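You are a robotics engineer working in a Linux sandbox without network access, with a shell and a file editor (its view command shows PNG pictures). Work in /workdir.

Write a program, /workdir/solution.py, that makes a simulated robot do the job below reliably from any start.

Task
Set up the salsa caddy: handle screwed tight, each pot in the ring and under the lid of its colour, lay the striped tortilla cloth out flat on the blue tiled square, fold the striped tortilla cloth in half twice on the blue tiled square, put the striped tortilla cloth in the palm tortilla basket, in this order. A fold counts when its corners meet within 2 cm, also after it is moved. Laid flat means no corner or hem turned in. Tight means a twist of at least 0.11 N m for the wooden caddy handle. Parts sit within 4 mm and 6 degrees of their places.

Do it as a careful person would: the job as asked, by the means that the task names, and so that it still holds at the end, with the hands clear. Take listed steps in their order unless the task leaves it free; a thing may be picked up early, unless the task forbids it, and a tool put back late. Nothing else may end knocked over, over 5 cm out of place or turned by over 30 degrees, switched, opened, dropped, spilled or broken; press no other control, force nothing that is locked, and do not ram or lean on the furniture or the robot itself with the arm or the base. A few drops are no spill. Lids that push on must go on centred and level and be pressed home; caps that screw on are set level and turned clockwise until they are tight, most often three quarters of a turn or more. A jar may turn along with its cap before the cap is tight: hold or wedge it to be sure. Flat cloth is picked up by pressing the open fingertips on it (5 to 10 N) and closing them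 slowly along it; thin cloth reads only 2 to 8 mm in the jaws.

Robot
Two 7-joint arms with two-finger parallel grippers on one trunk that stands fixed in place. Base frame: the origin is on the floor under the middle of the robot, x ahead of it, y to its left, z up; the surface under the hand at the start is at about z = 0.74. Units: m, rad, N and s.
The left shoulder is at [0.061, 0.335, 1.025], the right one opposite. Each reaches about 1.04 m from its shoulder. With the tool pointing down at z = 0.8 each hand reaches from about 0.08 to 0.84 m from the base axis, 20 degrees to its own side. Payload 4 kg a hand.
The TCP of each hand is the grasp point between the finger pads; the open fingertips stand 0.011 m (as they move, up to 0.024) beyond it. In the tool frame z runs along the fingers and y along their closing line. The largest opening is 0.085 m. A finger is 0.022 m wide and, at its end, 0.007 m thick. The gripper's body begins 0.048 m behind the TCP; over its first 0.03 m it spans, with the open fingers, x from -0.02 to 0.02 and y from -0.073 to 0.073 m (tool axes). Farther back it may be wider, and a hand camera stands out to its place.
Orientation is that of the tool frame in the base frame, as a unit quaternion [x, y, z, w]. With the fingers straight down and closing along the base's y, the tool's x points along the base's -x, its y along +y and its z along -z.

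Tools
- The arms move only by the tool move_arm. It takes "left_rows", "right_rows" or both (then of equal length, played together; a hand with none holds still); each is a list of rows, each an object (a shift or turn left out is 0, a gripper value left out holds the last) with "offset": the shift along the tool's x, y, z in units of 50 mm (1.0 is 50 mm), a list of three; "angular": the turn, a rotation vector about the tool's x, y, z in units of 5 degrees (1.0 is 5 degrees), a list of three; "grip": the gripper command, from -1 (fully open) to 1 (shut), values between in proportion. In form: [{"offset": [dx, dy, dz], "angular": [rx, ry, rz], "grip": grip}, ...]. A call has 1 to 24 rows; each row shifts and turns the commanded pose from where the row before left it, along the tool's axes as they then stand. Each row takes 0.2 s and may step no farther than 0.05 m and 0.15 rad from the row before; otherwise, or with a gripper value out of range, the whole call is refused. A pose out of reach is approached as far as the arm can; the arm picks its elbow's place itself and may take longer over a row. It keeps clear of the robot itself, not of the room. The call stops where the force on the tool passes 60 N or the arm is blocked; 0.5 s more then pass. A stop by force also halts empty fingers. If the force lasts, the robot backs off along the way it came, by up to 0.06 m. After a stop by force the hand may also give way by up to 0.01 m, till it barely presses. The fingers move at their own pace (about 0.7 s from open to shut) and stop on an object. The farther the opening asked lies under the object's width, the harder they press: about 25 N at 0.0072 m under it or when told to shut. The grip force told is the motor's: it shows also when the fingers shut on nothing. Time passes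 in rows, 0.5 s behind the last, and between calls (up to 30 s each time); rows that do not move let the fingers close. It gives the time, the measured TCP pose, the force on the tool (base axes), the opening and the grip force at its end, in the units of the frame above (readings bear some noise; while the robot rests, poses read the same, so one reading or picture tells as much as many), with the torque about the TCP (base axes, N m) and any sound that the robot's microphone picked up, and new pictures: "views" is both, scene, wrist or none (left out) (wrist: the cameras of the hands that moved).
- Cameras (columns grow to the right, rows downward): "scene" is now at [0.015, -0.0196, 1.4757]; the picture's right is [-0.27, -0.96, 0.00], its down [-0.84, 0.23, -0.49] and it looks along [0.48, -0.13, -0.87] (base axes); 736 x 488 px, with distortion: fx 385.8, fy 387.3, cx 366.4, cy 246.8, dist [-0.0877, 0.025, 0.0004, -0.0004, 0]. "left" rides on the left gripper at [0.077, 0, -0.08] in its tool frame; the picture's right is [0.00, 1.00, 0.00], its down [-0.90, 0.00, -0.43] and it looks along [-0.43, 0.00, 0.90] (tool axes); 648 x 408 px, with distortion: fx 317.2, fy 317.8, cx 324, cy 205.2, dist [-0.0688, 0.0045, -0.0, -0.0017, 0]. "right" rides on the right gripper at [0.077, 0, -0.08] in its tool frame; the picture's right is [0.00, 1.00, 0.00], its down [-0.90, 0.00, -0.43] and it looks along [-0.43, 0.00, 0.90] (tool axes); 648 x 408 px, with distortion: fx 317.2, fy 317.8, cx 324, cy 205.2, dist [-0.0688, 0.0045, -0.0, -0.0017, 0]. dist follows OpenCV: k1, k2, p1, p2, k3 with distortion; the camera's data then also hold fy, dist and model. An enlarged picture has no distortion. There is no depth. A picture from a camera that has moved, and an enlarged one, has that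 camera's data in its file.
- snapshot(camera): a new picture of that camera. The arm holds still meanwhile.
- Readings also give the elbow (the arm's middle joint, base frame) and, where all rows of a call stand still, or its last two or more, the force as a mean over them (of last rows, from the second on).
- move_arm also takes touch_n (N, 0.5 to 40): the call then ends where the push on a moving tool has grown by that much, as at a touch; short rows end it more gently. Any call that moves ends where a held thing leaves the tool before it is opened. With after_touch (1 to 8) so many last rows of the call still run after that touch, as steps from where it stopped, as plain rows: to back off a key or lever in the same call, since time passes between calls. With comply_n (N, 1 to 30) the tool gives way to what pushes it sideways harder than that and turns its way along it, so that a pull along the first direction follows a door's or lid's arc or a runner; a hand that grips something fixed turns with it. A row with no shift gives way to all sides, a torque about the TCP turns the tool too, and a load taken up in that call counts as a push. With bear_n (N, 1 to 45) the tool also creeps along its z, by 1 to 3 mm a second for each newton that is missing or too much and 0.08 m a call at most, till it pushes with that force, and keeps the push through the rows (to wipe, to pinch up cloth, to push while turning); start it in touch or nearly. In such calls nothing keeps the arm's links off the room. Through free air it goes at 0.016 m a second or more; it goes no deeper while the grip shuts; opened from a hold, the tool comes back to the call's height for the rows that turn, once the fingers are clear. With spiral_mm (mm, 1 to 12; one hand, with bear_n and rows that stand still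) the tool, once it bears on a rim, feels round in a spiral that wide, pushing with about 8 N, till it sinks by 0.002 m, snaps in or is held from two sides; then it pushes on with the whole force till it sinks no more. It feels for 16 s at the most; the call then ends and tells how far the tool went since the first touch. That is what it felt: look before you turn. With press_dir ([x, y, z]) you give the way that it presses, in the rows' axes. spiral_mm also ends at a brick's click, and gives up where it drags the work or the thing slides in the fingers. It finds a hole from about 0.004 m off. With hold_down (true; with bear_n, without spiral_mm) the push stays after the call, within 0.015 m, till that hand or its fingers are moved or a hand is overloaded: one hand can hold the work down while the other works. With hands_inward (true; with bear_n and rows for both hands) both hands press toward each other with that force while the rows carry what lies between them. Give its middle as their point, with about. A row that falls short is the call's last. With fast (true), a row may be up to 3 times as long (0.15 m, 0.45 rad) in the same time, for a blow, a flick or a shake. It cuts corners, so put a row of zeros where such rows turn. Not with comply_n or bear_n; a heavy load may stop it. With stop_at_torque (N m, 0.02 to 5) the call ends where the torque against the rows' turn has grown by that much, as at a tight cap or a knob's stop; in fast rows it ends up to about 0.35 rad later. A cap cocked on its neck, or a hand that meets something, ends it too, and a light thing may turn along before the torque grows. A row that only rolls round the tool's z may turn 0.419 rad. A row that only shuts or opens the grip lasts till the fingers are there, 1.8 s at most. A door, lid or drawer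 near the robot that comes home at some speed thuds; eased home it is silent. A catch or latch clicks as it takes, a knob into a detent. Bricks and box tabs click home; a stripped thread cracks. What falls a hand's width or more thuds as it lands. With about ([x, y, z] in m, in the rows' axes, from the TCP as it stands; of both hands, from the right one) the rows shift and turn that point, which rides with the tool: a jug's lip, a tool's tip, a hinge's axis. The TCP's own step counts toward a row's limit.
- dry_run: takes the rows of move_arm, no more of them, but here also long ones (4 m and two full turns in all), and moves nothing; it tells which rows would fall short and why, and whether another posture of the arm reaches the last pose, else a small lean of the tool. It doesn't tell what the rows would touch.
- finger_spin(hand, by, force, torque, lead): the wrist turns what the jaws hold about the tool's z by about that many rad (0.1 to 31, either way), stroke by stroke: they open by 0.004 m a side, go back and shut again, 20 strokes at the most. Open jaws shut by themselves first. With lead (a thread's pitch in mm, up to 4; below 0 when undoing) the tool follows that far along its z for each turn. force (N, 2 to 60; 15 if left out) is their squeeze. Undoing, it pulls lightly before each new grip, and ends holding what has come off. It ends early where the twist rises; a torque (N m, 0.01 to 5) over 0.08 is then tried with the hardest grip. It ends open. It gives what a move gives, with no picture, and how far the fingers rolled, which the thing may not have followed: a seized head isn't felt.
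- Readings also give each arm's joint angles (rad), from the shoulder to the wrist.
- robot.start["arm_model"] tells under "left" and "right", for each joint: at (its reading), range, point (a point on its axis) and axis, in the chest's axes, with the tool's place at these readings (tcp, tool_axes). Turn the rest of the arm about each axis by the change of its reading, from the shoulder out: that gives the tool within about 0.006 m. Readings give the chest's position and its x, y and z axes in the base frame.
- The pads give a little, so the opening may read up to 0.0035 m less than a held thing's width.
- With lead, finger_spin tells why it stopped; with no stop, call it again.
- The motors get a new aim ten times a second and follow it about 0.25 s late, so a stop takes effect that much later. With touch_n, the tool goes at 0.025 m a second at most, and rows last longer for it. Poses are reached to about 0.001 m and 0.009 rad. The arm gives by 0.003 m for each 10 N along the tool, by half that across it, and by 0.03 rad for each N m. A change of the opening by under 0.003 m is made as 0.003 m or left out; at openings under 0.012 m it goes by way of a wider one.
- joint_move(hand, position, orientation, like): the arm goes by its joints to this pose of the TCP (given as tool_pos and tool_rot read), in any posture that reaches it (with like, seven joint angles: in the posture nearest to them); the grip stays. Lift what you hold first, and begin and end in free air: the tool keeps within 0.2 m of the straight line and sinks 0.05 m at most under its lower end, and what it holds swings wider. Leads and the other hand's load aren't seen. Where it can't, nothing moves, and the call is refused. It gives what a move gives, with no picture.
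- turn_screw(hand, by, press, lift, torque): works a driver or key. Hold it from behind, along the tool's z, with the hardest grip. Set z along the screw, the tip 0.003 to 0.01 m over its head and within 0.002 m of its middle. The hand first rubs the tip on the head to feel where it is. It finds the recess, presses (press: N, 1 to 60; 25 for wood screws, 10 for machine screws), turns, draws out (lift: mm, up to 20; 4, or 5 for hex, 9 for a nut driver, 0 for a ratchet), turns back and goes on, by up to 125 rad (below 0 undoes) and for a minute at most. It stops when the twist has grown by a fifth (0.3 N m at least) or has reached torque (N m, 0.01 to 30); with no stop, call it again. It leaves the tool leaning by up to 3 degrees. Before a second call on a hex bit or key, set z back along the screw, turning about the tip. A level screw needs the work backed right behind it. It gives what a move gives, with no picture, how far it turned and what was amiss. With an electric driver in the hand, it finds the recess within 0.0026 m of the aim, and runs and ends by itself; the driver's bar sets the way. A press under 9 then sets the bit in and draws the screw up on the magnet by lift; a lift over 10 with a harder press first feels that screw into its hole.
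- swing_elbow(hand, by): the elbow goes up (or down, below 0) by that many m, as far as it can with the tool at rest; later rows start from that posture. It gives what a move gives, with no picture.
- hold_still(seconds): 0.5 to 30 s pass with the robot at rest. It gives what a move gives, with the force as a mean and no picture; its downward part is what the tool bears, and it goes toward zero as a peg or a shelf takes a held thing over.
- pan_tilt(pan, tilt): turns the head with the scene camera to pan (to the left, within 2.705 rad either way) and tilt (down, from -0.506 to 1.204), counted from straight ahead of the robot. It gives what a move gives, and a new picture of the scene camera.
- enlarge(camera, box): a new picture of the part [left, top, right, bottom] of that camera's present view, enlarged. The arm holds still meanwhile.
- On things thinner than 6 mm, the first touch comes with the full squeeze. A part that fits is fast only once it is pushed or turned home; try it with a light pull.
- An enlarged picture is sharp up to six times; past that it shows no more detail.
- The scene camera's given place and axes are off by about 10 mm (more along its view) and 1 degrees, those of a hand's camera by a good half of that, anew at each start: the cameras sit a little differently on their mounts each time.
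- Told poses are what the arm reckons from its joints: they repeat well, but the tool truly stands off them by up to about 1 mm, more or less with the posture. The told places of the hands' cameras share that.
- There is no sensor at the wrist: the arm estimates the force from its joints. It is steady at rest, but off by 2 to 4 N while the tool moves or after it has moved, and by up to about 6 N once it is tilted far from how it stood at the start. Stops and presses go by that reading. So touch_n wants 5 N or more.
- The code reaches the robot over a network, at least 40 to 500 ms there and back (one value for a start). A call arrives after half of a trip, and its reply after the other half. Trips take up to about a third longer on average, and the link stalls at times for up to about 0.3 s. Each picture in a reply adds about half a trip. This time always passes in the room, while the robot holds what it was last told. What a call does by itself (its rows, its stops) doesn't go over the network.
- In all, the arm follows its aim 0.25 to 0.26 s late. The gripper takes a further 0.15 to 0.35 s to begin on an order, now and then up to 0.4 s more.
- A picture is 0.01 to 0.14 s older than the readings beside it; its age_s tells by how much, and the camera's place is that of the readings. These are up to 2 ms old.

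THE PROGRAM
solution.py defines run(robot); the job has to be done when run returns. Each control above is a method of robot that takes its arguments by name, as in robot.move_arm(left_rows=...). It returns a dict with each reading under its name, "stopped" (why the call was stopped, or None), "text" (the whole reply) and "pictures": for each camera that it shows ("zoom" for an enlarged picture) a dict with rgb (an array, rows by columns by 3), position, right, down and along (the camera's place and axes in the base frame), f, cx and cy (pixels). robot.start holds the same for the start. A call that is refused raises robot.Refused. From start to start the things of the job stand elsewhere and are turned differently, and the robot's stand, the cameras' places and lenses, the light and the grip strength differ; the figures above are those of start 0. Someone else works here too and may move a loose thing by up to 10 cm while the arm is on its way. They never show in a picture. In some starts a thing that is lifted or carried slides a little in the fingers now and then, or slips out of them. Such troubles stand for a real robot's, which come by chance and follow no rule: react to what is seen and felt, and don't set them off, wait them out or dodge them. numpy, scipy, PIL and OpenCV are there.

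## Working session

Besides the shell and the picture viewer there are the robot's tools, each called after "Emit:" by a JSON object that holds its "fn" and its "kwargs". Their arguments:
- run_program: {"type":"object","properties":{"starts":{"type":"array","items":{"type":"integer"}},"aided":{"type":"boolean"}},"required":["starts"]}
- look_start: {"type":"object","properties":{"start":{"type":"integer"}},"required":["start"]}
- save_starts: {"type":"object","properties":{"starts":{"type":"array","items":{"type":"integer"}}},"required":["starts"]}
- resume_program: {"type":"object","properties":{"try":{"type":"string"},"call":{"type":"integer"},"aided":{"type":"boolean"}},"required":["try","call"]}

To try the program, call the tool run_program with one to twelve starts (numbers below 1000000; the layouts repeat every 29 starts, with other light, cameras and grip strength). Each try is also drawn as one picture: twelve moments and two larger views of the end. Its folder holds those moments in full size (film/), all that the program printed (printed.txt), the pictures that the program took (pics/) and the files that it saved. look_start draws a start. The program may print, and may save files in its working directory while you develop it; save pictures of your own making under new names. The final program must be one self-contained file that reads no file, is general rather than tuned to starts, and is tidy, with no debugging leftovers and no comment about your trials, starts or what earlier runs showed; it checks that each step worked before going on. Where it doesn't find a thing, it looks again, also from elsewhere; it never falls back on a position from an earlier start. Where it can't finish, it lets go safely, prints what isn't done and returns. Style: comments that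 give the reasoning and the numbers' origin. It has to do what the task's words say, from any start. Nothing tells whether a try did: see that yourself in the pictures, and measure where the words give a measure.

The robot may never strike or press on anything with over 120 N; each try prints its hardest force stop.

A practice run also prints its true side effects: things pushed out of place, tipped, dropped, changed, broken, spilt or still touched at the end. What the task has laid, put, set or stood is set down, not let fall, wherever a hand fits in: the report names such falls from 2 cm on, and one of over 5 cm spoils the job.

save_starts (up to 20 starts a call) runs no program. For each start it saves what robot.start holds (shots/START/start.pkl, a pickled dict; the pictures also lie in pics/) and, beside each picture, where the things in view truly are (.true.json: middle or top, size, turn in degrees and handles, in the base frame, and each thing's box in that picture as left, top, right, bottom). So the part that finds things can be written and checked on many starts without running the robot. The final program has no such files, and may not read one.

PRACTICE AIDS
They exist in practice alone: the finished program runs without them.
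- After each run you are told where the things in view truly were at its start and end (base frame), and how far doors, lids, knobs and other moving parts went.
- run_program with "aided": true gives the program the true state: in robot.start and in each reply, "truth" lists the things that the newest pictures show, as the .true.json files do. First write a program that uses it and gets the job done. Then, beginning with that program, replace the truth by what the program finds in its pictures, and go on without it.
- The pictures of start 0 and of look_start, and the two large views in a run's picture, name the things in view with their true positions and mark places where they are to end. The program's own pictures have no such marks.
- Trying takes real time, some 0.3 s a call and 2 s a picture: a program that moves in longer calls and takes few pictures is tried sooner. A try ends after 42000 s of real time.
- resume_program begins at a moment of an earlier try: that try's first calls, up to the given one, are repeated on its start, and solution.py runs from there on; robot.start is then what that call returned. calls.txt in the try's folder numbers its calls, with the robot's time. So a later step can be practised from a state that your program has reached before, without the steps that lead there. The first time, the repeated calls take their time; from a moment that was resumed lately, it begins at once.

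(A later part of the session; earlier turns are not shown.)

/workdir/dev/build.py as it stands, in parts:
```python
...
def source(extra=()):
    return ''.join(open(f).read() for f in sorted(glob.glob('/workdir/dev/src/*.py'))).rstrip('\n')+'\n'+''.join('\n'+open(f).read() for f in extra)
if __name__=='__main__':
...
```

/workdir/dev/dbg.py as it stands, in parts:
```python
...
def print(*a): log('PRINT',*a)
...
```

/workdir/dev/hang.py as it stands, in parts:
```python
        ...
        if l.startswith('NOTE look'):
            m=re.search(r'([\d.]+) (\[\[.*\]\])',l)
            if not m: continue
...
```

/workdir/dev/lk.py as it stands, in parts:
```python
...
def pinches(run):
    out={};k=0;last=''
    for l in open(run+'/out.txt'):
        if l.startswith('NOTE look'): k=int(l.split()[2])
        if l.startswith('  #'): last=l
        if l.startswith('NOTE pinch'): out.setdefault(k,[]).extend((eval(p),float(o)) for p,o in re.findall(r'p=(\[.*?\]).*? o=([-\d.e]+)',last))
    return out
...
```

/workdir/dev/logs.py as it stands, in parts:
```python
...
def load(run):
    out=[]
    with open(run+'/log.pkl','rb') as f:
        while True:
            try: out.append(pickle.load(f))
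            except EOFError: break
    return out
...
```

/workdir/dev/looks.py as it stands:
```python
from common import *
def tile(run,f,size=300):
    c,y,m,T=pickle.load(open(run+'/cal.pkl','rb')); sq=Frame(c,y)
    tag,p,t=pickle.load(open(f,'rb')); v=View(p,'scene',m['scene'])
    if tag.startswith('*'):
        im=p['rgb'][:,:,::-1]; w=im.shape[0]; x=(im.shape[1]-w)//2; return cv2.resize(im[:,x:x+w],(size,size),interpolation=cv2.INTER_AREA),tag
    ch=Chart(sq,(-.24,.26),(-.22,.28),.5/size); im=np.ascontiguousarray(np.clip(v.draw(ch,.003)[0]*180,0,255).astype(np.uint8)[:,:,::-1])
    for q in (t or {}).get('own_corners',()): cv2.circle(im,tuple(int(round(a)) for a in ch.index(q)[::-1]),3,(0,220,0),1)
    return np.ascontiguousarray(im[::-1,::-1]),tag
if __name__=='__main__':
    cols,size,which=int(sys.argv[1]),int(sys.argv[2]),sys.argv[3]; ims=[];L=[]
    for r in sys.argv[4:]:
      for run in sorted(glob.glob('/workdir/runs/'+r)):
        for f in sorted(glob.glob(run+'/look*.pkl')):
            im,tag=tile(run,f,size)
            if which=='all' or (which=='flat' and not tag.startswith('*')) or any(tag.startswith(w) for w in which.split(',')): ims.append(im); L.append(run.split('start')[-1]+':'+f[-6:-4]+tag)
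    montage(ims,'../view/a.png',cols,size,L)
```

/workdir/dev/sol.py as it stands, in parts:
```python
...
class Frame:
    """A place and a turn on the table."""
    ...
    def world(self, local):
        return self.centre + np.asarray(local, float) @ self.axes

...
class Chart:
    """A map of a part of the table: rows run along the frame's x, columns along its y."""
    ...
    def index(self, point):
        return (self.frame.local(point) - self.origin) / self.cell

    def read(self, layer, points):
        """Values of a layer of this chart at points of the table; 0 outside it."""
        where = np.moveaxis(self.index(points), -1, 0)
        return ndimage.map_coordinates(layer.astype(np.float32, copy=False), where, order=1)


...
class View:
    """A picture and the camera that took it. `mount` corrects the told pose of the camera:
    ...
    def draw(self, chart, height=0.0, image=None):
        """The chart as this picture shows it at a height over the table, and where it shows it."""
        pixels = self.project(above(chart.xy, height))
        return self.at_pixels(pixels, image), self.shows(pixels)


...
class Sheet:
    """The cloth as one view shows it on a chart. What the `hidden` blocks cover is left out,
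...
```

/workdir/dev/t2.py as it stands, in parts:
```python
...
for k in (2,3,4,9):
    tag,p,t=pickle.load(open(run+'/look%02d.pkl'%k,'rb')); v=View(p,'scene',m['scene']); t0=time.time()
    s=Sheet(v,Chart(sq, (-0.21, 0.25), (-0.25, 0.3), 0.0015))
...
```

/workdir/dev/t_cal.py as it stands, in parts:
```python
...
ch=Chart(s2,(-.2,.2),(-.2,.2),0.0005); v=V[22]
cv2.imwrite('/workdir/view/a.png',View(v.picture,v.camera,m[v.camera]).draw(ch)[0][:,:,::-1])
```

```bash
cd /workdir/dev; for r in 066 067 068 069 070 071 072 073 074 075 076 077 078 079; do python3 folds.py "$r*" 2>/dev/null; done | cut -c1-220
```

```text
066:100 z 1 F1  6 a-b( -4,  5) d-c(  2,  4) | F2  13 a-b( 11,  3) d-c( -1, -2) ab-cd(  7,  0) [2.7, 3.6] | B   8 a-b(  4,  2) d-c(  0, -1) ab-cd(  4,  4)
066:110 z 2 F1  5 a-b(  1,  5) d-c(  4,  4) | F2 114 a-b( 16,106) d-c( 31, 89) ab-cd( 28,  2) [2.0, 2.3]
066:87  z23 F1 24 a-b(-17, 17) d-c( -9,  4)
066:87  z 9 F1 42 a-b( 17,-39) d-c( 21,  5) | F2  63 a-b(  8,-14) d-c( 46, -3) ab-cd(-21,-44) [2.0, 2.0]
066:90  z 5 F1  5 a-b(  1,  5) d-c(  3,  3) | F2  13 a-b(  9,  4) d-c(  2, -2) ab-cd(  8,  1) [2.9, 3.2] | B   9 a-b(  6, -1) d-c(  0, -3) ab-cd(  4, -3)
066:91  z 4 F1 23 a-b( 12, 11) d-c( 13, 19)
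066:91  z 4 F1  7 a-b( -5,  3) d-c( -5,  5) | F2  25 a-b( 22,  5) d-c(  0,  3) ab-cd( 13,  4) [2.4, 2.9]
066:91  z 3 F1 10 a-b( -5,  8) d-c( -3,  2) | F2  27 a-b( 17,  3) d-c( -9,  0) ab-cd( 13,  6) [2.9, 2.9] | B  77 a-b( 36, 59) d-c( 21, 68) ab-cd( -2,  6)
066:93  z 5 F1 15 a-b( -7, 13) d-c( -5,  3) | F2  20 a-b( 17,  9) d-c( 15, 13) ab-cd(  0, -2) [2.4, 2.8]
066:93  z 9 F1 12 a-b( -6, -3) d-c( -5,  3)
066:97  z10 F1 13 a-b(  3,  4) d-c(  7,  3) | F2  18 a-b( 13,  6) d-c(  6, -1) ab-cd(  8,  0) [2.8, 3.2] | B  15 a-b(  0,  0) d-c(  4, -4) ab-cd(  0,  1)
066:99  z 3 F1  5 a-b(  3,  2) d-c(  3,  4) | F2  12 a-b(  5, -2) d-c(  3, -1) ab-cd(  6, -6) [3.4, 2.3] | B   5 a-b(  1, -2) d-c(  1, -4) ab-cd(  3,  0)
072:123 z 1 F1 24 a-b( -3,  5) d-c(-14, 20)
072:124 z 6 F1 15 a-b( 10,  2) d-c( 11, 10)
072:125 z13 F1  9 a-b(  1,  7) d-c(  2,  8)
073:130 z 6 F1 11 a-b( 10,  6) d-c(  5,  5) | F2  15 a-b(  2, 12) d-c(  0, -3) ab-cd( 11,  2) [2.7, 2.4]
073:132 z 8 F1 10 a-b(  2,  2) d-c(  5,  5) | F2  52 a-b( 39, 35) d-c(  2, -3) ab-cd(  8, -6) [3.2, 2.7]
073:140 z 2 F1 12 a-b( -8, 10) d-c( -6,  3) | F2  36 a-b( 19,  5) d-c( -6,  1) ab-cd( 22, 10) [2.9, 3.2]
073:161 z13 F1 77 a-b( 23,  5) d-c( 19, 75)
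073:169 z 2 F1  7 a-b(  2,  4) d-c(  5,  6)
079:174 z10 F1 28 a-b(  7,-28) d-c(  9,  3) | F2  43 a-b( -3,-27) d-c( 23, 13) ab-cd( -9,-16) [2.8, 2.8]
079:175 z 6 F1 18 a-b(  7,  8) d-c(  8, 17) | F2  26 a-b( 18, 20) d-c( 17, 14) ab-cd(  4, -5) [3.2, 2.0]
079:178 z 2 F1 23 a-b(  6,-23) d-c(  8,  8) | F2  72 a-b( 17,-61) d-c( 20, 16) ab-cd( -2,-34) [2.9, 4.0]
079:178 z 3 F1 32 a-b( 16,-26) d-c( 23,  9)
079:179 z 1 F1 15 a-b(-12,  9) d-c( -2,  1) | F2  28 a-b( 19,  7) d-c( 10, 11) ab-cd( 10,  5) [2.0, 2.9]
079:179 z 9 F1 29 a-b( 27, 13) d-c( 18,  9)
079:180 z 2 F1 31 a-b( 10,-29) d-c( 11,  7) | F2  44 a-b( -6,-26) d-c( 23,  8) ab-cd(-14,-16) [2.7, 4.0]
079:180 z 5 F1 26 a-b(  8,-25) d-c( 13,  5) | F2  27 a-b( -3,-16) d-c( 23, 15) ab-cd(-12,  8) [2.7, 2.1]
079:181 z 4 F1 34 a-b( 14,-31) d-c( 17,  5)
079:181 z 3 F1 29 a-b( 23,-17) d-c( 22, 19)
079:181 z11 F1 16 a-b( -8, 14) d-c( -3,  2) | F2  28 a-b( 22,-13) d-c(  1, -1) ab-cd( 14, -6) [2.4, 2.7] | B   5 a-b(  0, -4) d-c(  1, -1) ab-cd(  2,  2)
079:183 z 1 F1  7 a-b(  4,  5) d-c(  5,  5) | F2 117 a-b(-13,103) d-c( 54,101) ab-cd( 38,  0) [1.6, 3.2]
079:184 z 5 F1 14 a-b( -1,  2) d-c(  8, 12) | F2  38 a-b( 18, 10) d-c(  2,  2) ab-cd(-18,-20) [2.3, 2.3]
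079:184 z 8 F1 13 a-b(  2, 13) d-c(  1,  3)
```

```bash
cd /workdir/dev; python3 hang.py 2 '079*' '073*' '074*' '075*' '076*' '077*' '078*' | cut -c1-140
```

```text
079_start174 look 14 peeks 2 gap 43 [[8.1, 2.8], [2.8, 2.8]]
   was  ( 150,  55, 1) ( 143,  83, 1) (-149,  68, 1) (-140,  71, 8)
   pin  ( -15,  -4, 1) ( -14,  -3, 0) (  18,   1, 0) (  25,   4, 0)
   hang (-206,  53,31) (-201,  74,29) (-211,  64,27) (-232,  88,55)
   laid ( -93,  56, 1) ( -90,  83, 3) ( -94,  79, 3) ( -71,  92,10)
079_start175 look 13 peeks 2 gap 27 [[4.4, 2.3], [3.2, 2.0]]
   was  ( 143,  76, 2) ( 136,  68, 1) (-158,  47, 2) (-150,  64, 4)
   pin  ( -20,  -6, 1) ( -17,  -5, 0) (  17, -11, 0) (  21,  -6, 1)
   hang (-189,  80,40) (-199,  63,32) (-209,  64,33) (-224,  77,52)
   laid ( -72,  80, 1) ( -90,  60, 1) ( -94,  68, 2) ( -77,  82, 3)
079_start178 look 10 peeks 2 gap 72 [[2.9, 4.0], [2.9, 4.0]]
   was  ( 153,  54, 2) ( 147,  77, 5) (-146,  67, 8) (-138,  75, 5)
   pin  ( -21,   2, 0) ( -17,   1,-1) (  18,  -3, 3) (  28,   4,-1)
   hang (-203,  31,40) (-190,  85,32) (-218,  81,35) (-220,  95,57)
   laid ( -73,  25, 0) ( -90,  86, 1) ( -89,  81,12) ( -69,  97, 3)
079_start179 look 10 peeks 2 gap 29 [[3.2, 3.2], [2.0, 2.9]]
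   was  ( 141,  79, 1) ( 153,  70, 1) (-144,  79, 1) (-146,  80, 2)
   pin  ( -24,   8, 0) ( -24,  12, 0) (  16,  -4, 0) (  15,  -4, 0)
   hang (-189, 105,52) (-191,  99,36) (-213,  89,29) (-208,  97,47)
   laid ( -69, 103, 1) ( -88,  96, 1) ( -94,  89, 1) ( -84, 100, 1)
079_start180 look 7 peeks 2 gap 44 [[7.6, 4.4], [2.7, 4.0]]
   was  ( 154,  54, 1) ( 144,  83, 6) (-151,  68, 1) (-140,  75, 2)
   pin  ( -19,   1, 0) ( -13,  -2, 0) (  18,  -4, 0) (  21,  -3, 0)
   hang (-197,  59,24) (-194,  84,30) (-215,  80,32) (-243,  77,58)
   laid ( -98,  62, 1) ( -92,  88, 1) ( -92,  87, 7) ( -69,  95, 4)
079_start180 look 18 peeks 6 gap 28 [[9.2, 4.4], [2.7, 2.1]]
   was  ( 154,  55, 2) ( 146,  80, 6) (-145,  70, 1) (-132,  75, 6)
   pin  ( -19,   2, 0) ( -15,  -1,-1) (  15, -14, 0) (  14, -13, 0)
   hang (-197,  71,21) (-190,  84,26) (-214,  57,27) (-217,  75,49)
   laid ( -98,  73, 1) ( -95,  89, 1) ( -96,  65, 4) ( -73,  80, 7)
079_start181 look 19 peeks 6 gap 28 [[2.4, 3.2], [2.4, 2.7]]
   was  ( 146,  87, 1) ( 154,  73, 1) (-143,  84, 1) (-146,  86, 1)
   pin  ( -19,  -2, 1) ( -22,   5, 0) (  17,   0, 0) (  22,   0, 0)
   hang (-193,  99,41) (-208, 102,40) (-210, 102,38) (-221,  99,43)
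   laid ( -66,  91, 0) ( -88, 104, 3) ( -91, 104, 4) ( -90, 103, 5)
079_start183 look 12 peeks 2 gap 117 [[1.6, 3.2], [1.6, 3.2]]
   was  ( 150,  72, 4) ( 146,  67, 2) (-149,  68, 3) (-144,  73, 2)
   pin  ( -15,  -4, 0) (  -7,  -8, 2) (  14,  -1, 0) (  15,  -3, 1)
   hang (-196,  82,34) (-173, -11, 1) (-234, -27,-17) (-224,  72,33)
   laid ( -88,  82, 1) ( -75, -21, 2) (-146, -20, 5) ( -92,  81, 1)
079_start184 look 12 peeks 2 gap 38 [[3.2, 4.4], [2.3, 2.3]]
   was  ( 140,  72, 1) ( 141,  70, 1) (-157,  59, 4) (-149,  71, 3)
   pin  ( -15,  -1, 0) ( -15,   0, 0) (  27,  11,-1) (  27,   7, 0)
   hang (-183,  83,39) (-195,  80,31) (-194,  99,58) (-213, 105,64)
   laid ( -80,  88, 1) ( -98,  78, 7) ( -72, 102, 4) ( -70, 104, 5)
073_start130 look 7 peeks 2 gap 15 [[3.1, 2.4], [2.7, 2.4]]
   was  ( 155,  80, 1) ( 145,  74, 1) (-145,  83, 1) (-140,  88, 1)
   pin  ( -29,   8, 0) ( -23,   6, 0) (  44,  16, 0) (  42,  10, 1)
   hang (-145, 101,45) (-147,  89,45) (-156,  97,49) (-178,  94,50)
   laid ( -53, 108, 1) ( -55,  96, 2) ( -65, 102, 1) ( -65,  99, 2)
073_start132 look 8 peeks 2 gap 52 [[3.2, 2.7], [3.2, 2.7]]
   was  ( 151,  74, 5) ( 149,  72, 2) (-149,  67, 1) (-144,  72, 9)
   pin  ( -30,   1, 0) ( -25,  -3, 0) (  35,   7, 0) (  38,   5, 0)
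   hang (-147,  85,52) (-152,  53,24) (-151,  74,46) (-190,  77,46)
   laid ( -39,  89, 3) ( -78,  54, 1) ( -67,  79, 1) ( -65,  76, 9)
073_start140 look 10 peeks 2 gap 36 [[2.9, 3.2], [2.9, 3.2]]
   was  ( 146,  71, 1) ( 154,  61, 2) (-140,  68, 1) (-146,  71, 1)
   pin  ( -34,   0, 1) ( -31,   9, 1) (  32,   3, 0) (  35,   4, 0)
   hang (-156,  82,49) (-175,  83,43) (-181,  71,40) (-190,  74,39)
   laid ( -38,  88, 1) ( -57,  83, 1) ( -66,  75, 1) ( -72,  76, 1)
```

```bash
cd /workdir/dev; python3 hang.py 1 '079*' '073*' | cut -c1-140; cat v3.py res.py pe.py full.py z7.py z8.py
```

```text
079_start174 look 13 peeks 0 gap 29 [[2.0, 2.0], [2.0, 2.0]]
   was  ( 131, 140, 1) ( 146,-152, 4) (-140,-158,10) (-159, 130, 8)
   pin  (   4, -21, 0) (  -3,  10, 0) (  -6,  21, 1) (   5, -10, 0)
   hang ( 146, 180,54) ( 140, 186,24) (-148, 158,45) (-140, 184,40)
   laid ( 150,  55, 1) ( 143,  83, 1) (-149,  68, 1) (-140,  71, 8)
079_start175 look 12 peeks 0 gap 19 [[2.3, 2.3], [2.0, 2.0]]
   was  ( 149, 148, 1) ( 145,-148, 1) (-148,-148, 6) (-141, 146, 6)
   pin  (  -1, -14, 0) (  -1,  18, 0) (   0,  21, 0) (  -3, -16, 0)
   hang ( 143, 178,33) ( 138, 167,36) (-149, 160,42) (-146, 193,44)
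   laid ( 143,  76, 2) ( 136,  68, 1) (-158,  47, 2) (-150,  64, 4)
079_start178 look 9 peeks 0 gap 24 [[2.1, 2.1], [2.1, 2.1]]
   was  ( 145, 133, 1) ( 146,-165, 1) (-143,-154, 1) (-146, 136, 2)
   pin  (   6, -23, 0) (   2,  13, 0) (  -1,  18, 0) (   4, -15, 0)
   hang ( 146, 182,51) ( 143, 169,19) (-144, 171,42) (-139, 191,37)
   laid ( 153,  54, 2) ( 147,  77, 5) (-146,  67, 8) (-138,  75, 5)
079_start178 look 17 peeks 4 gap 32 [[1.5, 2.1], [1.5, 2.1]]
   was  ( 141, 143, 3) ( 151,-145, 1) (-145,-158, 1) (-148, 135, 1)
   pin  (   5, -23, 1) (  -3,   7, 4) (  -1,  17, 0) (   6, -16, 0)
   hang ( 150, 185,52) ( 136, 162,20) (-155, 153,38) (-131, 162,40)
   laid ( 154,  56,11) ( 138,  82, 1) (-159,  62, 3) (-136,  71, 1)
079_start179 look 9 peeks 0 gap 15 [[2.3, 2.0], [2.0, 2.0]]
   was  ( 141, 156, 1) ( 144,-137, 1) (-149,-132, 1) (-148, 157, 1)
   pin  (  -1, -12, 0) (   2,  20, 0) (   1,  18, 0) (   1, -13, 0)
   hang ( 135, 189,34) ( 142, 172,34) (-145, 171,36) (-144, 172,39)
   laid ( 141,  79, 1) ( 153,  70, 1) (-144,  79, 1) (-146,  80, 2)
079_start179 look 22 peeks 4 gap 30 [[2.0, 2.0], [2.0, 2.0]]
   was  ( 143, 154, 3) ( 143,-141, 9) (-145,-143, 1) (-144, 148, 1)
   pin  (  11, -30, 0) (   5,  28,-1) (   3,  18, 0) (   8, -14, 0)
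   hang ( 152, 182,50) ( 138, 160,42) (-148, 174,36) (-135, 183,37)
   laid ( 156,  61, 2) ( 129,  48, 1) (-148,  71, 2) (-130,  80, 1)
079_start180 look 6 peeks 0 gap 31 [[3.6, 2.3], [2.1, 2.3]]
   was  ( 140, 141, 1) ( 160,-147, 2) (-136,-163, 1) (-153, 127, 1)
   pin  (   6, -26, 0) (  -1,  12,-1) (   0,  18, 0) (   3, -14, 0)
   hang ( 136, 205,52) ( 137, 169,19) (-151, 169,40) (-138, 195,40)
   laid ( 154,  54, 1) ( 144,  83, 6) (-151,  68, 1) (-140,  75, 2)
079_start180 look 17 peeks 4 gap 27 [[2.1, 2.3], [2.1, 2.1]]
   was  ( 147, 148, 1) ( 149,-150, 1) (-140,-149, 1) (-139, 142, 5)
   pin  (   7, -26, 1) (   6,  20, 0) (   3,  16, 0) (   3, -13, 1)
   hang ( 142, 185,50) ( 137, 186,21) (-139, 168,35) (-135, 173,34)
   laid ( 154,  55, 2) ( 146,  80, 6) (-145,  70, 1) (-132,  75, 6)
079_start181 look 8 peeks 0 gap 34 [[2.0, 2.0], [2.0, 2.0]]
   was  ( 141, 164, 1) ( 149,-127, 1) (-145,-135, 4) (-145, 163, 1)
   pin  (  12, -32, 0) (  -1,  19, 0) (   0,  19, 0) (   8, -16, 0)
   hang ( 155, 217,63) ( 141, 147,29) (-149, 162,39) (-134, 193,37)
   laid ( 156,  68, 1) ( 142,  99, 1) (-154,  82, 1) (-137,  87, 3)
079_start181 look 15 peeks 2 gap 30 [[1.6, 2.0], [1.6, 2.0]]
   was  ( 139, 161, 3) ( 131,-134, 1) (-151,-136, 2) (-157, 159, 1)
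   pin  (   3, -18, 0) (   3,  17, 0) (  -5,  21,-1) (   5, -14, 0)
   hang ( 153, 209,49) ( 132, 186,22) (-152, 169,42) (-140, 202,42)
   laid ( 149,  80, 5) ( 126,  97, 1) (-165,  68, 7) (-143,  87, 1)
079_start181 look 18 peeks 4 gap 16 [[1.6, 1.6], [1.6, 1.6]]
   was  ( 143, 150, 1) ( 121,-139,11) (-167,-117, 1) (-148, 169, 1)
   pin  (   2, -15, 0) (   4,  19, 1) (   3,  17, 0) (   2, -13, 0)
   hang ( 142, 179,35) ( 146, 162,43) (-141, 178,37) (-146, 187,42)
   laid ( 146,  87, 1) ( 154,  73, 1) (-143,  84, 1) (-146,  86, 1)
079_start183 look 11 peeks 0 gap 7 [[2.0, 2.0], [2.0, 2.0]]
   was  ( 143, 135, 1) ( 140,-155, 1) (-154,-156, 1) (-148, 139, 1)
   pin  (   4, -13, 0) (   2,  19, 0) (   2,  19, 0) (   1, -16, 0)
   hang ( 148, 180,33) ( 141, 176,41) (-150, 165,37) (-145, 173,35)
   laid ( 150,  72, 4) ( 146,  67, 2) (-149,  68, 3) (-144,  73, 2)
079_start184 look 11 peeks 0 gap 14 [[4.4, 2.1], [2.1, 2.1]]
   was  ( 140, 145, 1) ( 145,-148, 5) (-148,-152, 2) (-147, 145, 1)
   pin  (  -3, -14, 0) (  -1,  17, 0) (  -4,  18, 1) (  -2, -16, 0)
   hang ( 138, 188,36) ( 135, 161,36) (-149, 150,41) (-144, 191,37)
   laid ( 140,  72, 1) ( 141,  70, 1) (-157,  59, 4) (-149,  71, 3)
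079_start184 look 22 peeks 4 gap 14 [[2.1, 2.1], [2.1, 2.1]]
   was  ( 145, 135, 6) ( 141,-158, 8) (-149,-160, 3) (-148, 135, 1)
   pin  (   0, -14, 1) (   0,  21, 1) (   0,  19, 1) (   0, -14, 1)
   hang ( 141, 190,37) ( 133, 151,39) (-151, 163,38) (-149, 185,39)
   laid ( 146,  72, 5) ( 144,  59, 1) (-148,  70, 2) (-147,  73, 3)
073_start130 look 6 peeks 0 gap 12 [[2.0, 2.0], [2.0, 2.0]]
   was  ( 143, 164, 1) ( 143,-127, 1) (-144,-138, 6) (-149, 159, 1)
   pin  (   5, -17, 0) (   1,  37, 0) (  -1,  20, 0) (   0, -15, 0)
   hang ( 135, 265,78) ( 137, 183,43) (-141, 168,36) (-138, 185,36)
   laid ( 155,  80, 1) ( 145,  74, 1) (-145,  83, 1) (-140,  88, 1)
073_start132 look 7 peeks 0 gap 11 [[2.1, 2.1], [2.1, 2.1]]
   was  ( 151, 149, 4) ( 147,-147, 1) (-146,-146, 6) (-143, 149, 8)
   pin  (   2, -21, 0) (  -2,  12, 0) (  -2,  19, 0) (   2, -16, 0)
   hang ( 151, 181,37) ( 145, 171,35) (-136, 139,41) (-141, 180,39)
   laid ( 151,  74, 5) ( 149,  72, 2) (-149,  67, 1) (-144,  72, 9)
073_start140 look 9 peeks 0 gap 13 [[2.0, 1.6], [2.0, 1.6]]
   was  ( 142, 148, 1) ( 144,-148, 1) (-150,-140, 2) (-153, 142, 1)
   pin  (   2, -19, 0) (  -3,  14, 0) (   3,  16, 0) (   4, -12, 1)
   hang ( 144, 167,34) ( 144, 166,35) (-140, 163,39) (-150, 176,40)
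   laid ( 146,  71, 1) ( 154,  61, 2) (-140,  68, 1) (-146,  71, 1)
073_start161 look 7 peeks 0 gap 78 [[2.1, 2.1], [2.1, 2.1]]
   was  ( 138, 149, 1) ( 142,-147, 1) (-150,-147,13) (-153, 131, 6)
   pin  (   4, -19, 0) (  -2,  16, 0) (  -3,  16,-1) (   2, -15, 0)
   hang ( 148, 181,38) ( 133, 158,36) (-149, 105,92) (-142, 194,45)
   laid ( 142,  75, 1) ( 119,  70, 1) (-167, -17, 1) (-148,  58, 6)
073_start169 look 11 peeks 0 gap 8 [[1.7, 1.7], [1.7, 1.7]]
   was  ( 145, 155, 1) ( 146,-137, 2) (-147,-143, 1) (-149, 152, 1)
   pin  (  -2, -14, 0) (  -1,  15, 0) (  -1,  18, 0) (  -1, -19, 0)
   hang ( 148, 181,38) ( 144, 160,41) (-148, 167,39) (-143, 168,45)
   laid ( 147,  75, 2) ( 145,  71, 1) (-151,  66, 1) (-146,  72, 1)
PEEK=True
def run(robot):
    rig,sq=resumed(robot)
    try:
        c=ClothJob(rig,sq,np.array(TRUTH['stone caddy base']['centre'][:2]))
        s=c.look(); c.look_at_basket(); note_sheet(c,s)
        c.fold_second(s); s=c.look(); note_sheet(c,s); log('ST ok',c.lies_with(s,2))
        c.put_away(s); c.look(); log('ST in',c.lies_in_basket())
    except Exception: log(_tb.format_exc())
    o=own(); log('ST real %.0f'%(_time.time()-_t0),np.linalg.norm(o[:,None]-o,axis=2).max())
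"""res.py RUN...: resumed.py holds these tries' calibrations, chosen by the head's place"""
import sys,pickle,numpy as np
C=[]
for r in sys.argv[1:]:
    c,y,m,T=pickle.load(open(f'/workdir/runs/{r}/cal.pkl','rb'))
    import glob
    f=pickle.load(open(sorted(glob.glob(f'/workdir/runs/{r}/look*.pkl'))[0],'rb'))[1]
    C.append((list(map(float,c)),float(y),{k:list(map(float,v)) for k,v in m.items()},T['stone caddy base']['centre'][:2]))
open('resumed.py','w').write('CALS=%r\n'%C+'''def resumed(robot):
    rig=Rig(robot); rig.head=rig.call('snapshot',camera='scene')['pictures']['scene']
    c,y,m,b=min(CALS,key=lambda e:dist(e[3],TRUTH['stone caddy base']['centre']))
    square=Frame(c,y); rig.mounts={k:np.array(v) for k,v in m.items()}
    keep('cal',(square.centre,square.yaw,rig.mounts,TRUTH))
    return rig,square
''')
PEEK=True; REAL=4300
_run=run; _fw=find_workplace
def find_workplace(rig):
    sq=_fw(rig); keep('cal',(sq.centre,sq.yaw,rig.mounts,TRUTH)); return sq
_cj=ClothJob.__init__
def _dcj(self,*a):
    log('NOTE act CADDY@%d'%self_clock(a[0]))
    for n in ['stone caddy base',*NAME.values()]:
        if n in TRUTH: log('CEND',n,TRUTH[n]['centre'],TRUTH[n]['tilt'],TRUTH[n]['foot_top_z'])
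    _cj(self,*a)
def self_clock(rig): return rig.state['clock']
ClothJob.__init__=_dcj
class Enough(Exception): pass
_lk=ClothJob.look; LIMIT=22
def _dlk(self):
    if _k[0]>=LIMIT: raise Enough()
    return _lk(self)
ClothJob.look=_dlk; ROUNDS=30
def run(robot):
    try: _run(robot); log('NOTE DONE')
    except Exception: log(_tb.format_exc())
    if TRUTH: o=own(); log('NOTE act END %.0f'%(1e3*np.linalg.norm(o[:,None]-o,axis=2).max()))
def run(robot):
    rig=Rig(robot)
    try:
        sq=persist(find_workplace,rig); keep('cal',(sq.centre,sq.yaw,rig.mounts,TRUTH))
        c=ClothJob(rig,sq,np.array(TRUTH['stone caddy base']['centre'][:2]))
        c.do(); log('NOTE DONE')
    except Exception: log(_tb.format_exc())
    o=own(); log('END',TRUTH['striped tortilla cloth'],np.linalg.norm(o[:,None]-o,axis=2).max())
PEEK=True; REAL=2700; ROUNDS=16
```

```bash
cd /workdir/dev; cat lk.py; cat > fv.py <<'E'
"""fv.py N cols RUN..: looks after fold N with true corners"""
import sys,glob,re,pickle,numpy as np,cv2
src=''.join(open(f).read() for f in sorted(glob.glob('/workdir/dev/src/*.py')))
exec(src); note=lambda *a:None
N=int(sys.argv[1]); cols=int(sys.argv[2]); tiles=[]
for r in sys.argv[3:]:
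  for run in sorted(glob.glob('/workdir/runs/'+r)):
    prev=None;order=None
    try: c0,y0,m0,T=pickle.load(open(run+'/cal.pkl','rb'))
    except Exception: continue
    sq=Frame(c0,y0)
    for l in open(run+'/out.txt'):
        if l.startswith('NOTE look'):
            m=re.search(r'([\d.]+) (\[\[.*\]\])',l)
            if not m: continue
            o,c=float(m.group(1)),np.array(eval(m.group(2)))
            st=0 if o>.93 else 1 if .44<o<.58 and prev==0 else 2 if .2<o<.36 and prev==1 else None
            if st==0: order=[np.argmax(c[:,:2]@d) for d in ((1,1),(1,-1),(-1,-1),(-1,1))]
            elif st==N:
                c=c[order]; D=np.linalg.norm(c[:,None]-c,axis=2); gap=D.max() if N>1 else max(D[0,1],D[2,3])
                k=int(l.split()[2]); _,pic,t=pickle.load(open(run+'/look%02d.pkl'%k,'rb'))
                v=View(pic,'scene',m0['scene']); s=Sheet(v,Chart(sq,(-.21,.25),(-.19,.22),.0015))
                print(run.split('/')[-1],k,'gap %2.0f'%gap,'open %.3f'%s.open,(s.sides*1e3).round(),(s.blunt*1e3).round())
                h=(.165,.095) if N==1 else (.1,.1)
                ch=Chart(Frame(s.centre,sq.yaw),(-h[0],h[0]),(-h[1],h[1]),.00065 if N==2 else .001)
                im=np.ascontiguousarray((v.draw(ch,.003)[0]*255).clip(0,255).astype(np.uint8)[::-1,::-1])
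                for n,p in zip('abcd',c):
                    q=np.array(im.shape[:2])-1-ch.index(sq.world(p[:2]/1e3)); q=(int(q[1]),int(q[0]))
                    cv2.circle(im,q,1,(0,150,0),-1); cv2.putText(im,n,(q[0]+2,q[1]-2),0,.35,(0,120,0),1)
                cv2.putText(im,'%s g%.0f'%(run.split('start')[-1],gap),(2,12),0,.45,(255,255,0),1)
                tiles.append(im)
            prev=st
while len(tiles)%cols: tiles.append(tiles[0]*0)
cv2.imwrite('/workdir/view/a.png',np.vstack([np.hstack(tiles[i:i+cols]) for i in range(0,len(tiles),cols)])[...,::-1])
E
python3 fv.py 2 6 '066*' '073*' '079*'
```

```text
"""lk.py COLS SIZE RUNPREFIX start:look,look ..."""
from looks import *
import re
def pinches(run):
    out={};k=0;last=''
    for l in open(run+'/out.txt'):
        if l.startswith('NOTE look'): k=int(l.split()[2])
        if l.startswith('  #'): last=l
        if l.startswith('NOTE pinch'): out.setdefault(k,[]).extend((eval(p),float(o)) for p,o in re.findall(r'p=(\[.*?\]).*? o=([-\d.e]+)',last))
    return out
cols,size=int(sys.argv[1]),int(sys.argv[2]); ims=[];L=[]
for a in sys.argv[4:]:
    s,ks=a.split(':'); run=f'/workdir/runs/{sys.argv[3]}_start{s}' if sys.argv[3]!='-' else glob.glob(f'/workdir/runs/{s}*')[0]; P=pinches(run)
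    c,y,m,T=pickle.load(open(run+'/cal.pkl','rb')); sq=Frame(c,y)
    if '-' in ks: ks=','.join(map(str,range(int(ks.split('-')[0]),int(ks.split('-')[1])+1)))
    for k in ks.split(','):
        if not os.path.exists(f'{run}/look{int(k):02d}.pkl'): continue
        tag,p,t=pickle.load(open(f'{run}/look{int(k):02d}.pkl','rb'))
        if tag=='*': ims.append(tile(run,f'{run}/look{int(k):02d}.pkl',size)[0]); L.append(f'{s}:{k}'); continue
        v=View(p,'scene',m['scene']); ch=Chart(sq,(-.19,.19),(-.19,.19),.38/size)
        im=np.ascontiguousarray(np.clip(v.draw(ch,.003)[0]*170,0,255).astype(np.uint8)[:size,:size,::-1][::-1,::-1])
        px=lambda q:tuple(size-1-int(round(a)) for a in ch.index(q)[::-1])
        for i,q in enumerate(t['own_corners'] if t else ()):
            col=(0,160,0) if q[2]<.7425 else (255,0,0); cv2.circle(im,px(q),2,col,1); cv2.putText(im,'ABCD'[i],px(q),0,.45,col,1)
        for q,o in P.get(int(k),()): cv2.drawMarker(im,px(q),(0,0,0),cv2.MARKER_CROSS,10,1)
        ims.append(im); L.append(f"{s}:{k} {t['lies_open'] if t else ''} "+' '.join('%.1f'%(o*1e3) for q,o in P.get(int(k),())))
montage(ims,'../view/a.png',cols,size,L)
066_start100 8 gap 14 open 0.264 [153. 149. 152. 147.] [4. 4. 7. 3.]
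066_start110 13 gap 114 open 0.295 [149. 187. 178. 140.] [ 6. 10. 38.  2.]
066_start87 22 gap 63 open 0.287 [153. 182. 167. 148.] [11.  4. 42.  8.]
066_start90 11 gap 14 open 0.265 [151. 150. 155. 148.] [6. 4. 5. 5.]
066_start91 10 gap 25 open 0.273 [160. 147. 156. 148.] [5. 3. 5. 3.]
066_start91 20 gap 27 open 0.269 [155. 156. 153. 143.] [ 3. 10.  5.  4.]
066_start93 13 gap 21 open 0.265 [158. 154. 148. 146.] [ 4. 16.  4.  3.]
066_start97 11 gap 18 open 0.262 [154. 146. 152. 145.] [3. 4. 4. 4.]
066_start99 8 gap 13 open 0.260 [153. 146. 153. 144.] [2. 3. 5. 4.]
073_start130 7 gap 15 open 0.258 [147. 156. 152. 143.] [6. 8. 6. 8.]
073_start132 8 gap 52 open 0.270 [162. 156. 152. 142.] [ 5. 16.  4.  9.]
073_start140 10 gap 36 open 0.268 [154. 154. 154. 147.] [ 7. 10.  3. 12.]
079_start174 14 gap 43 open 0.271 [153. 162. 155. 142.] [ 4. 11. 13.  1.]
079_start175 13 gap 27 open 0.261 [158. 154. 147. 144.] [ 4. 15. 17.  4.]
079_start178 10 gap 72 open 0.265 [163. 152. 153. 142.] [ 8. 12. 11.  3.]
079_start179 10 gap 29 open 0.278 [170. 145. 152. 151.] [ 2. 11.  9.  0.]
079_start180 7 gap 44 open 0.271 [162. 157. 148. 144.] [ 8. 11.  5.  0.]
079_start180 18 gap 28 open 0.271 [159. 148. 151. 153.] [5. 6. 5. 8.]
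079_start181 19 gap 28 open 0.259 [153. 146. 154. 143.] [2. 4. 6. 2.]
079_start183 12 gap 117 open 0.318 [120. 243. 258. 141.] [  3.   2. 100.   1.]
079_start184 12 gap 38 open 0.270 [162. 164. 149. 142.] [ 1. 26.  7.  3.]
```

View /workdir/view/a.png

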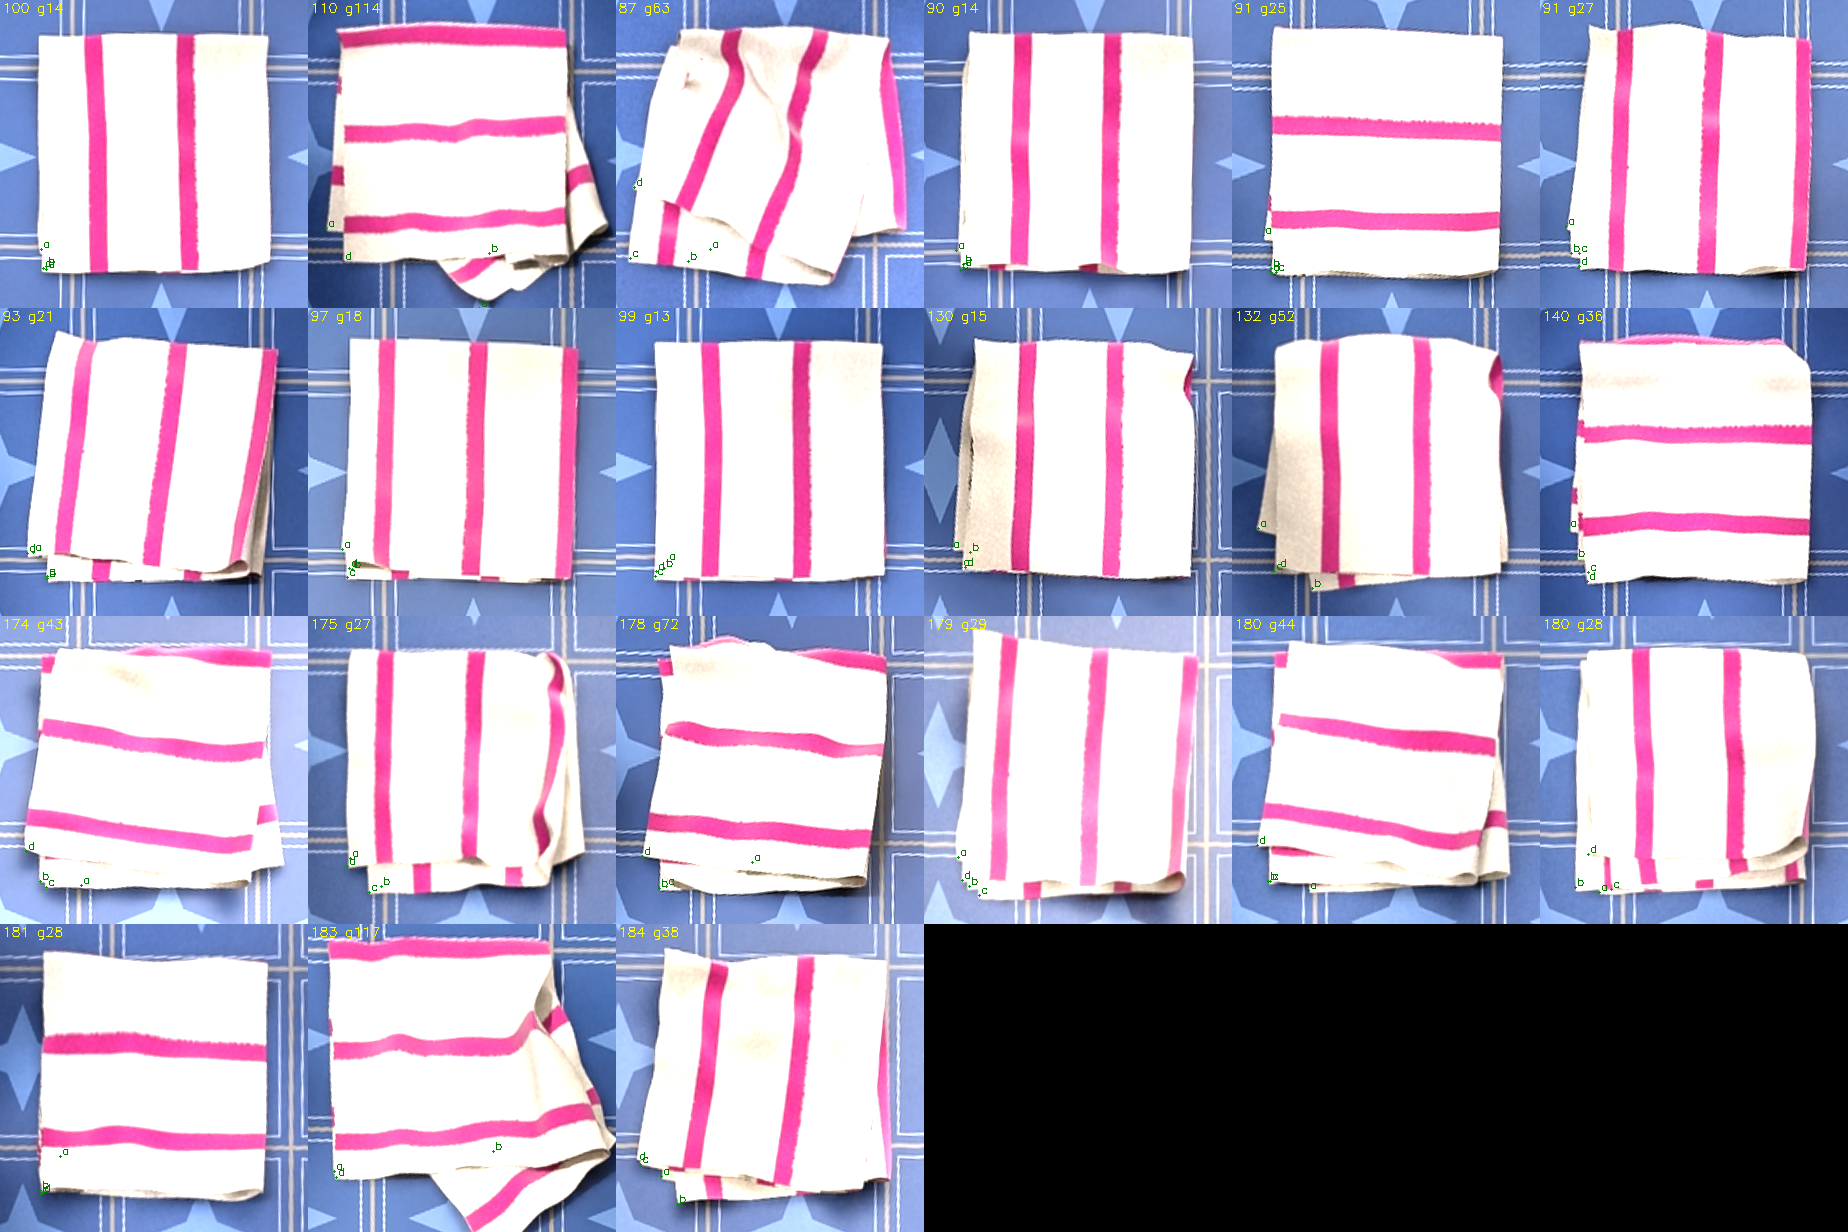

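```bash
cd /workdir/dev; for d in src_066 src_077; do grep -A9 "def fold_second" $d/60_cloth.py; grep "^LAY_QUARTER" $d/60_cloth.py; done; grep -A9 "def fold_second" ../runs/073_start130/solution.py;  grep "^LAY_QUARTER" ../runs/073_start130/solution.py; grep -A16 "def carry_doubled" src_066/60_cloth.py; ls -d ../runs/07[4-8]*; for r in ../runs/07[4-8]*; do echo $r; grep -E "^(PEEK|NOTE look|NOTE pinch|NOTE lifted|ST)" $r/out.txt | cut -c1-200; done
```

```text
    def fold_second(self, sheet):
        """The left side is the open one, where both layers must be well in the pinch."""
        left, right = sheet.corners[[0, 1]].mean(axis=0), sheet.corners[[2, 3]].mean(axis=0)
        across = unit(right - left)
        self.carry_doubled(station(left + 0.026 * across, right - 0.016 * across), self.spot, LAY_HALF)

    def put_away(self, sheet):
        """Take the packet by its last fold. The inner fingers stay in place while the outer ones
        push the fold up against them, so that the layers don't slide on each other."""
        self.look_at_basket()
    def fold_second(self, sheet):
        """The left side is the open one, where both layers must be well in the pinch."""
        left, right = sheet.corners[[0, 1]].mean(axis=0), sheet.corners[[2, 3]].mean(axis=0)
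        across = unit(right - left)
        self.carry_doubled(station(left + 0.028 * across, right - 0.016 * across), self.spot, LAY_QUARTER, 0.06, 16)

    def put_away(self, sheet):
        """Take the packet by its last fold. The inner fingers stay in place while the outer ones
        push the fold up against them, so that the layers don't slide on each other."""
        self.look_at_basket()
LAY_QUARTER = [(-0.17, 0.165), (-0.16, 0.13), (-0.035, 0.09), (0.035, 0.017), (0.048, 0.008)]
    def fold_second(self, sheet):
        """The left side is the open one, where both layers must be well in the pinch."""
        left, right = sheet.corners[[0, 1]].mean(axis=0), sheet.corners[[2, 3]].mean(axis=0)
        across = unit(right - left)
        self.carry_doubled(station(left + 0.028 * across, right - 0.016 * across), self.spot, LAY_QUARTER, 0.06, 16)

    def put_away(self, sheet):
        """Take the packet by its last fold. The inner fingers stay in place while the outer ones
        push the fold up against them, so that the layers don't slide on each other."""
        self.look_at_basket()
LAY_QUARTER = [(-0.17, 0.165), (-0.16, 0.13), (-0.035, 0.09), (0.035, 0.017), (0.048, 0.008)]
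    def carry_doubled(self, start, frame, path, shift=(0, 0)):
        """Pinch the cloth at a station, let it hang from there, and lay it down about the frame's middle."""
        route = stations(frame, start[3], path)
        pair = Pair(self.rig, self.blocks, [start, route[0], altered(route[-1], height=0.05)])
        pair.come_down()
        caught = pair.pinch(start + [*shift, 0, 0, 0, 0], 8)
        peek(self.rig)
        if caught:
            pair.lift(route[0][4], route[0])
            peek(self.rig)
            pair.glide(route[1:], 0.1)
            check_hold(self.rig, HANDS)
            pair.let_go(0.022)
        else:
            pair.slide(pair.place, opening=(0.004, PINCH), rows=6)
            pair.leave()

../runs/074_start132
../runs/075_start130
../runs/076_start132
../runs/077_start130
../runs/078_start132
../runs/074_start132
ST VAR (0.04, 16, 0.04, 0.016)
ST real 928
../runs/075_start130
ST VAR (0.04, 16, 0.04, 0.016)
ST real 948
../runs/076_start132
ST VAR (0.04, 16, 0.04, 0.016)
NOTE pinch [0.0023, 0.0061] [23.5, 14.4]
ST pinch gap 261 [[130, 47, 5], [129, 44, 2], [-131, 44, 1], [-126, 46, 9]] [2.3, 6.1]
NOTE lifted [0.0023, 0.0027]
ST hang gap 48 [[17, 48, 46], [11, 40, 37], [9, 40, 40], [-31, 42, 47]] [2.3, 2.7]
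ST down gap 24 [[-102, 52, 5], [-119, 40, 1], [-123, 45, 1], [-123, 41, 10]] [2.3, 2.7]
ST drag gap 23 [[-107, 56, 5], [-124, 45, 1], [-126, 48, 1], [-126, 44, 10]] [2.3, 2.7]
NOTE look 2 open 0.27 sides [155. 159. 152. 145.] blunt [ 3. 12.  9.  3.] 0.27 [[-58, 99, 5], [-75, 88, 1], [-78, 91, 1], [-77, 87, 10]]
ST laid gap 23 [[-58, 99, 5], [-75, 88, 1], [-78, 91, 1], [-77, 87, 10]] [40.3, 39.7]
NOTE pinch [0.0, 0.0] [17.0, 19.2]
ST in False
ST basket gap 22 [[-80, 103, 5], [-97, 92, 1], [-99, 95, 1], [-98, 91, 10]] [84.8, 39.9]
ST real 271
../runs/077_start130
ST VAR (0.04, 16, 0.04, 0.016)
NOTE pinch [0.0037, 0.0024] [28.6, 44.8]
ST pinch gap 266 [[139, 36, 1], [132, 29, 1], [-127, 43, 1], [-123, 45, 1]] [3.7, 2.4]
NOTE lifted [0.0024, 0.0024]
ST hang gap 16 [[13, 45, 35], [12, 29, 34], [2, 39, 33], [0, 39, 38]] [2.4, 2.4]
ST down gap 17 [[-112, 48, 1], [-121, 34, 1], [-124, 44, 1], [-125, 42, 2]] [2.4, 2.4]
ST drag gap 17 [[-122, 47, 1], [-130, 32, 1], [-132, 42, 1], [-132, 41, 2]] [2.4, 2.4]
NOTE look 2 open 0.26 sides [152. 152. 151. 146.] blunt [3. 7. 8. 2.] 0.27 [[-71, 106, 1], [-79, 91, 1], [-81, 101, 1], [-81, 100, 2]]
ST laid gap 17 [[-71, 106, 1], [-79, 91, 1], [-81, 101, 1], [-81, 100, 2]] [40.5, 40.5]
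NOTE pinch [0.0, 0.0] [30.8, 32.8]
ST in False
ST basket gap 17 [[-95, 105, 1], [-103, 90, 1], [-104, 100, 1], [-102, 99, 3]] [85.3, 39.4]
ST real 265
../runs/078_start132
NOTE look 1 open 0.50 sides [297. 145. 297. 146.] blunt [1. 7. 4. 2.] 0.49 [[151, 74, 5], [149, 72, 2], [-149, 67, 1], [-144, 72, 9]]
NOTE pinch [0.0032, 0.0032] [9.0, 22.9]
PEEK [[130, 69, 5], [129, 68, 2], [-131, 67, 1], [-116, 72, 9]]
NOTE lifted [0.0027, 0.0023]
PEEK [[-188, 81, 35], [-187, 84, 39], [-190, 83, 39], [-219, 74, 39]]
NOTE look 2 open 0.26 sides [151. 149. 153. 147.] blunt [4. 2. 3. 5.] 0.25 [[-86, 85, 1], [-92, 81, 1], [-92, 87, 1], [-90, 81, 11]]
ST ok True
NOTE pinch [0.0036, 0.0036] [19.8, 14.4]
PEEK [[-83, 88, 1], [-88, 83, 1], [-89, 89, 1], [-86, 84, 11]]
NOTE lifted [0.0032, 0.0036]
PEEK [[-186, 381, 59], [-187, 380, 62], [-188, 378, 61], [-209, 375, 70]]
NOTE look 4 open 0.28 sides [149. 160. 150. 159.] blunt [12. 10.  2.  5.] 0.26 [[-142, 382, 6], [-142, 386, 7], [-145, 382, 7], [-139, 379, 16]]
ST in True
ST real 365 0.011789826122551606
```

```bash
cd /workdir/dev; cat pk.py; python3 pk.py 4 079 175:2,3 179:2,3 174:2,3 178:2,3 181:6,7 184:2,3 183:2,3 180:2,3
```

```text
"""pk.py RUNNO start:peekindex,... : crops of the peek pictures"""
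import sys,glob,re,cv2,numpy as np
from common import montage
ims=[];L=[]
for a in sys.argv[3:]:
    s,ks=a.split(':'); run=f'/workdir/runs/{sys.argv[2]}_start{s}'
    lines=open(run+'/out.txt').read().split('\n')
    n=0; idx=[]
    for l in lines:
        if re.match(r'  #\d+ snapshot left',l): n+=1
        if l.startswith('PEEK'): idx.append(n)
    pics=sorted(p for p in glob.glob(run+'/pics/*_left.*') if not p.endswith('json'))
    off=len(pics)-n
    for k in ks.split(','):
        im=cv2.imread(pics[off+idx[int(k)]-1]); ims.append(cv2.resize(im[130:408,185:463],(470,470),interpolation=cv2.INTER_CUBIC)); L.append(f'{s}:{k}')
montage(ims,'../view/a.png',int(sys.argv[1]),470,L)
```

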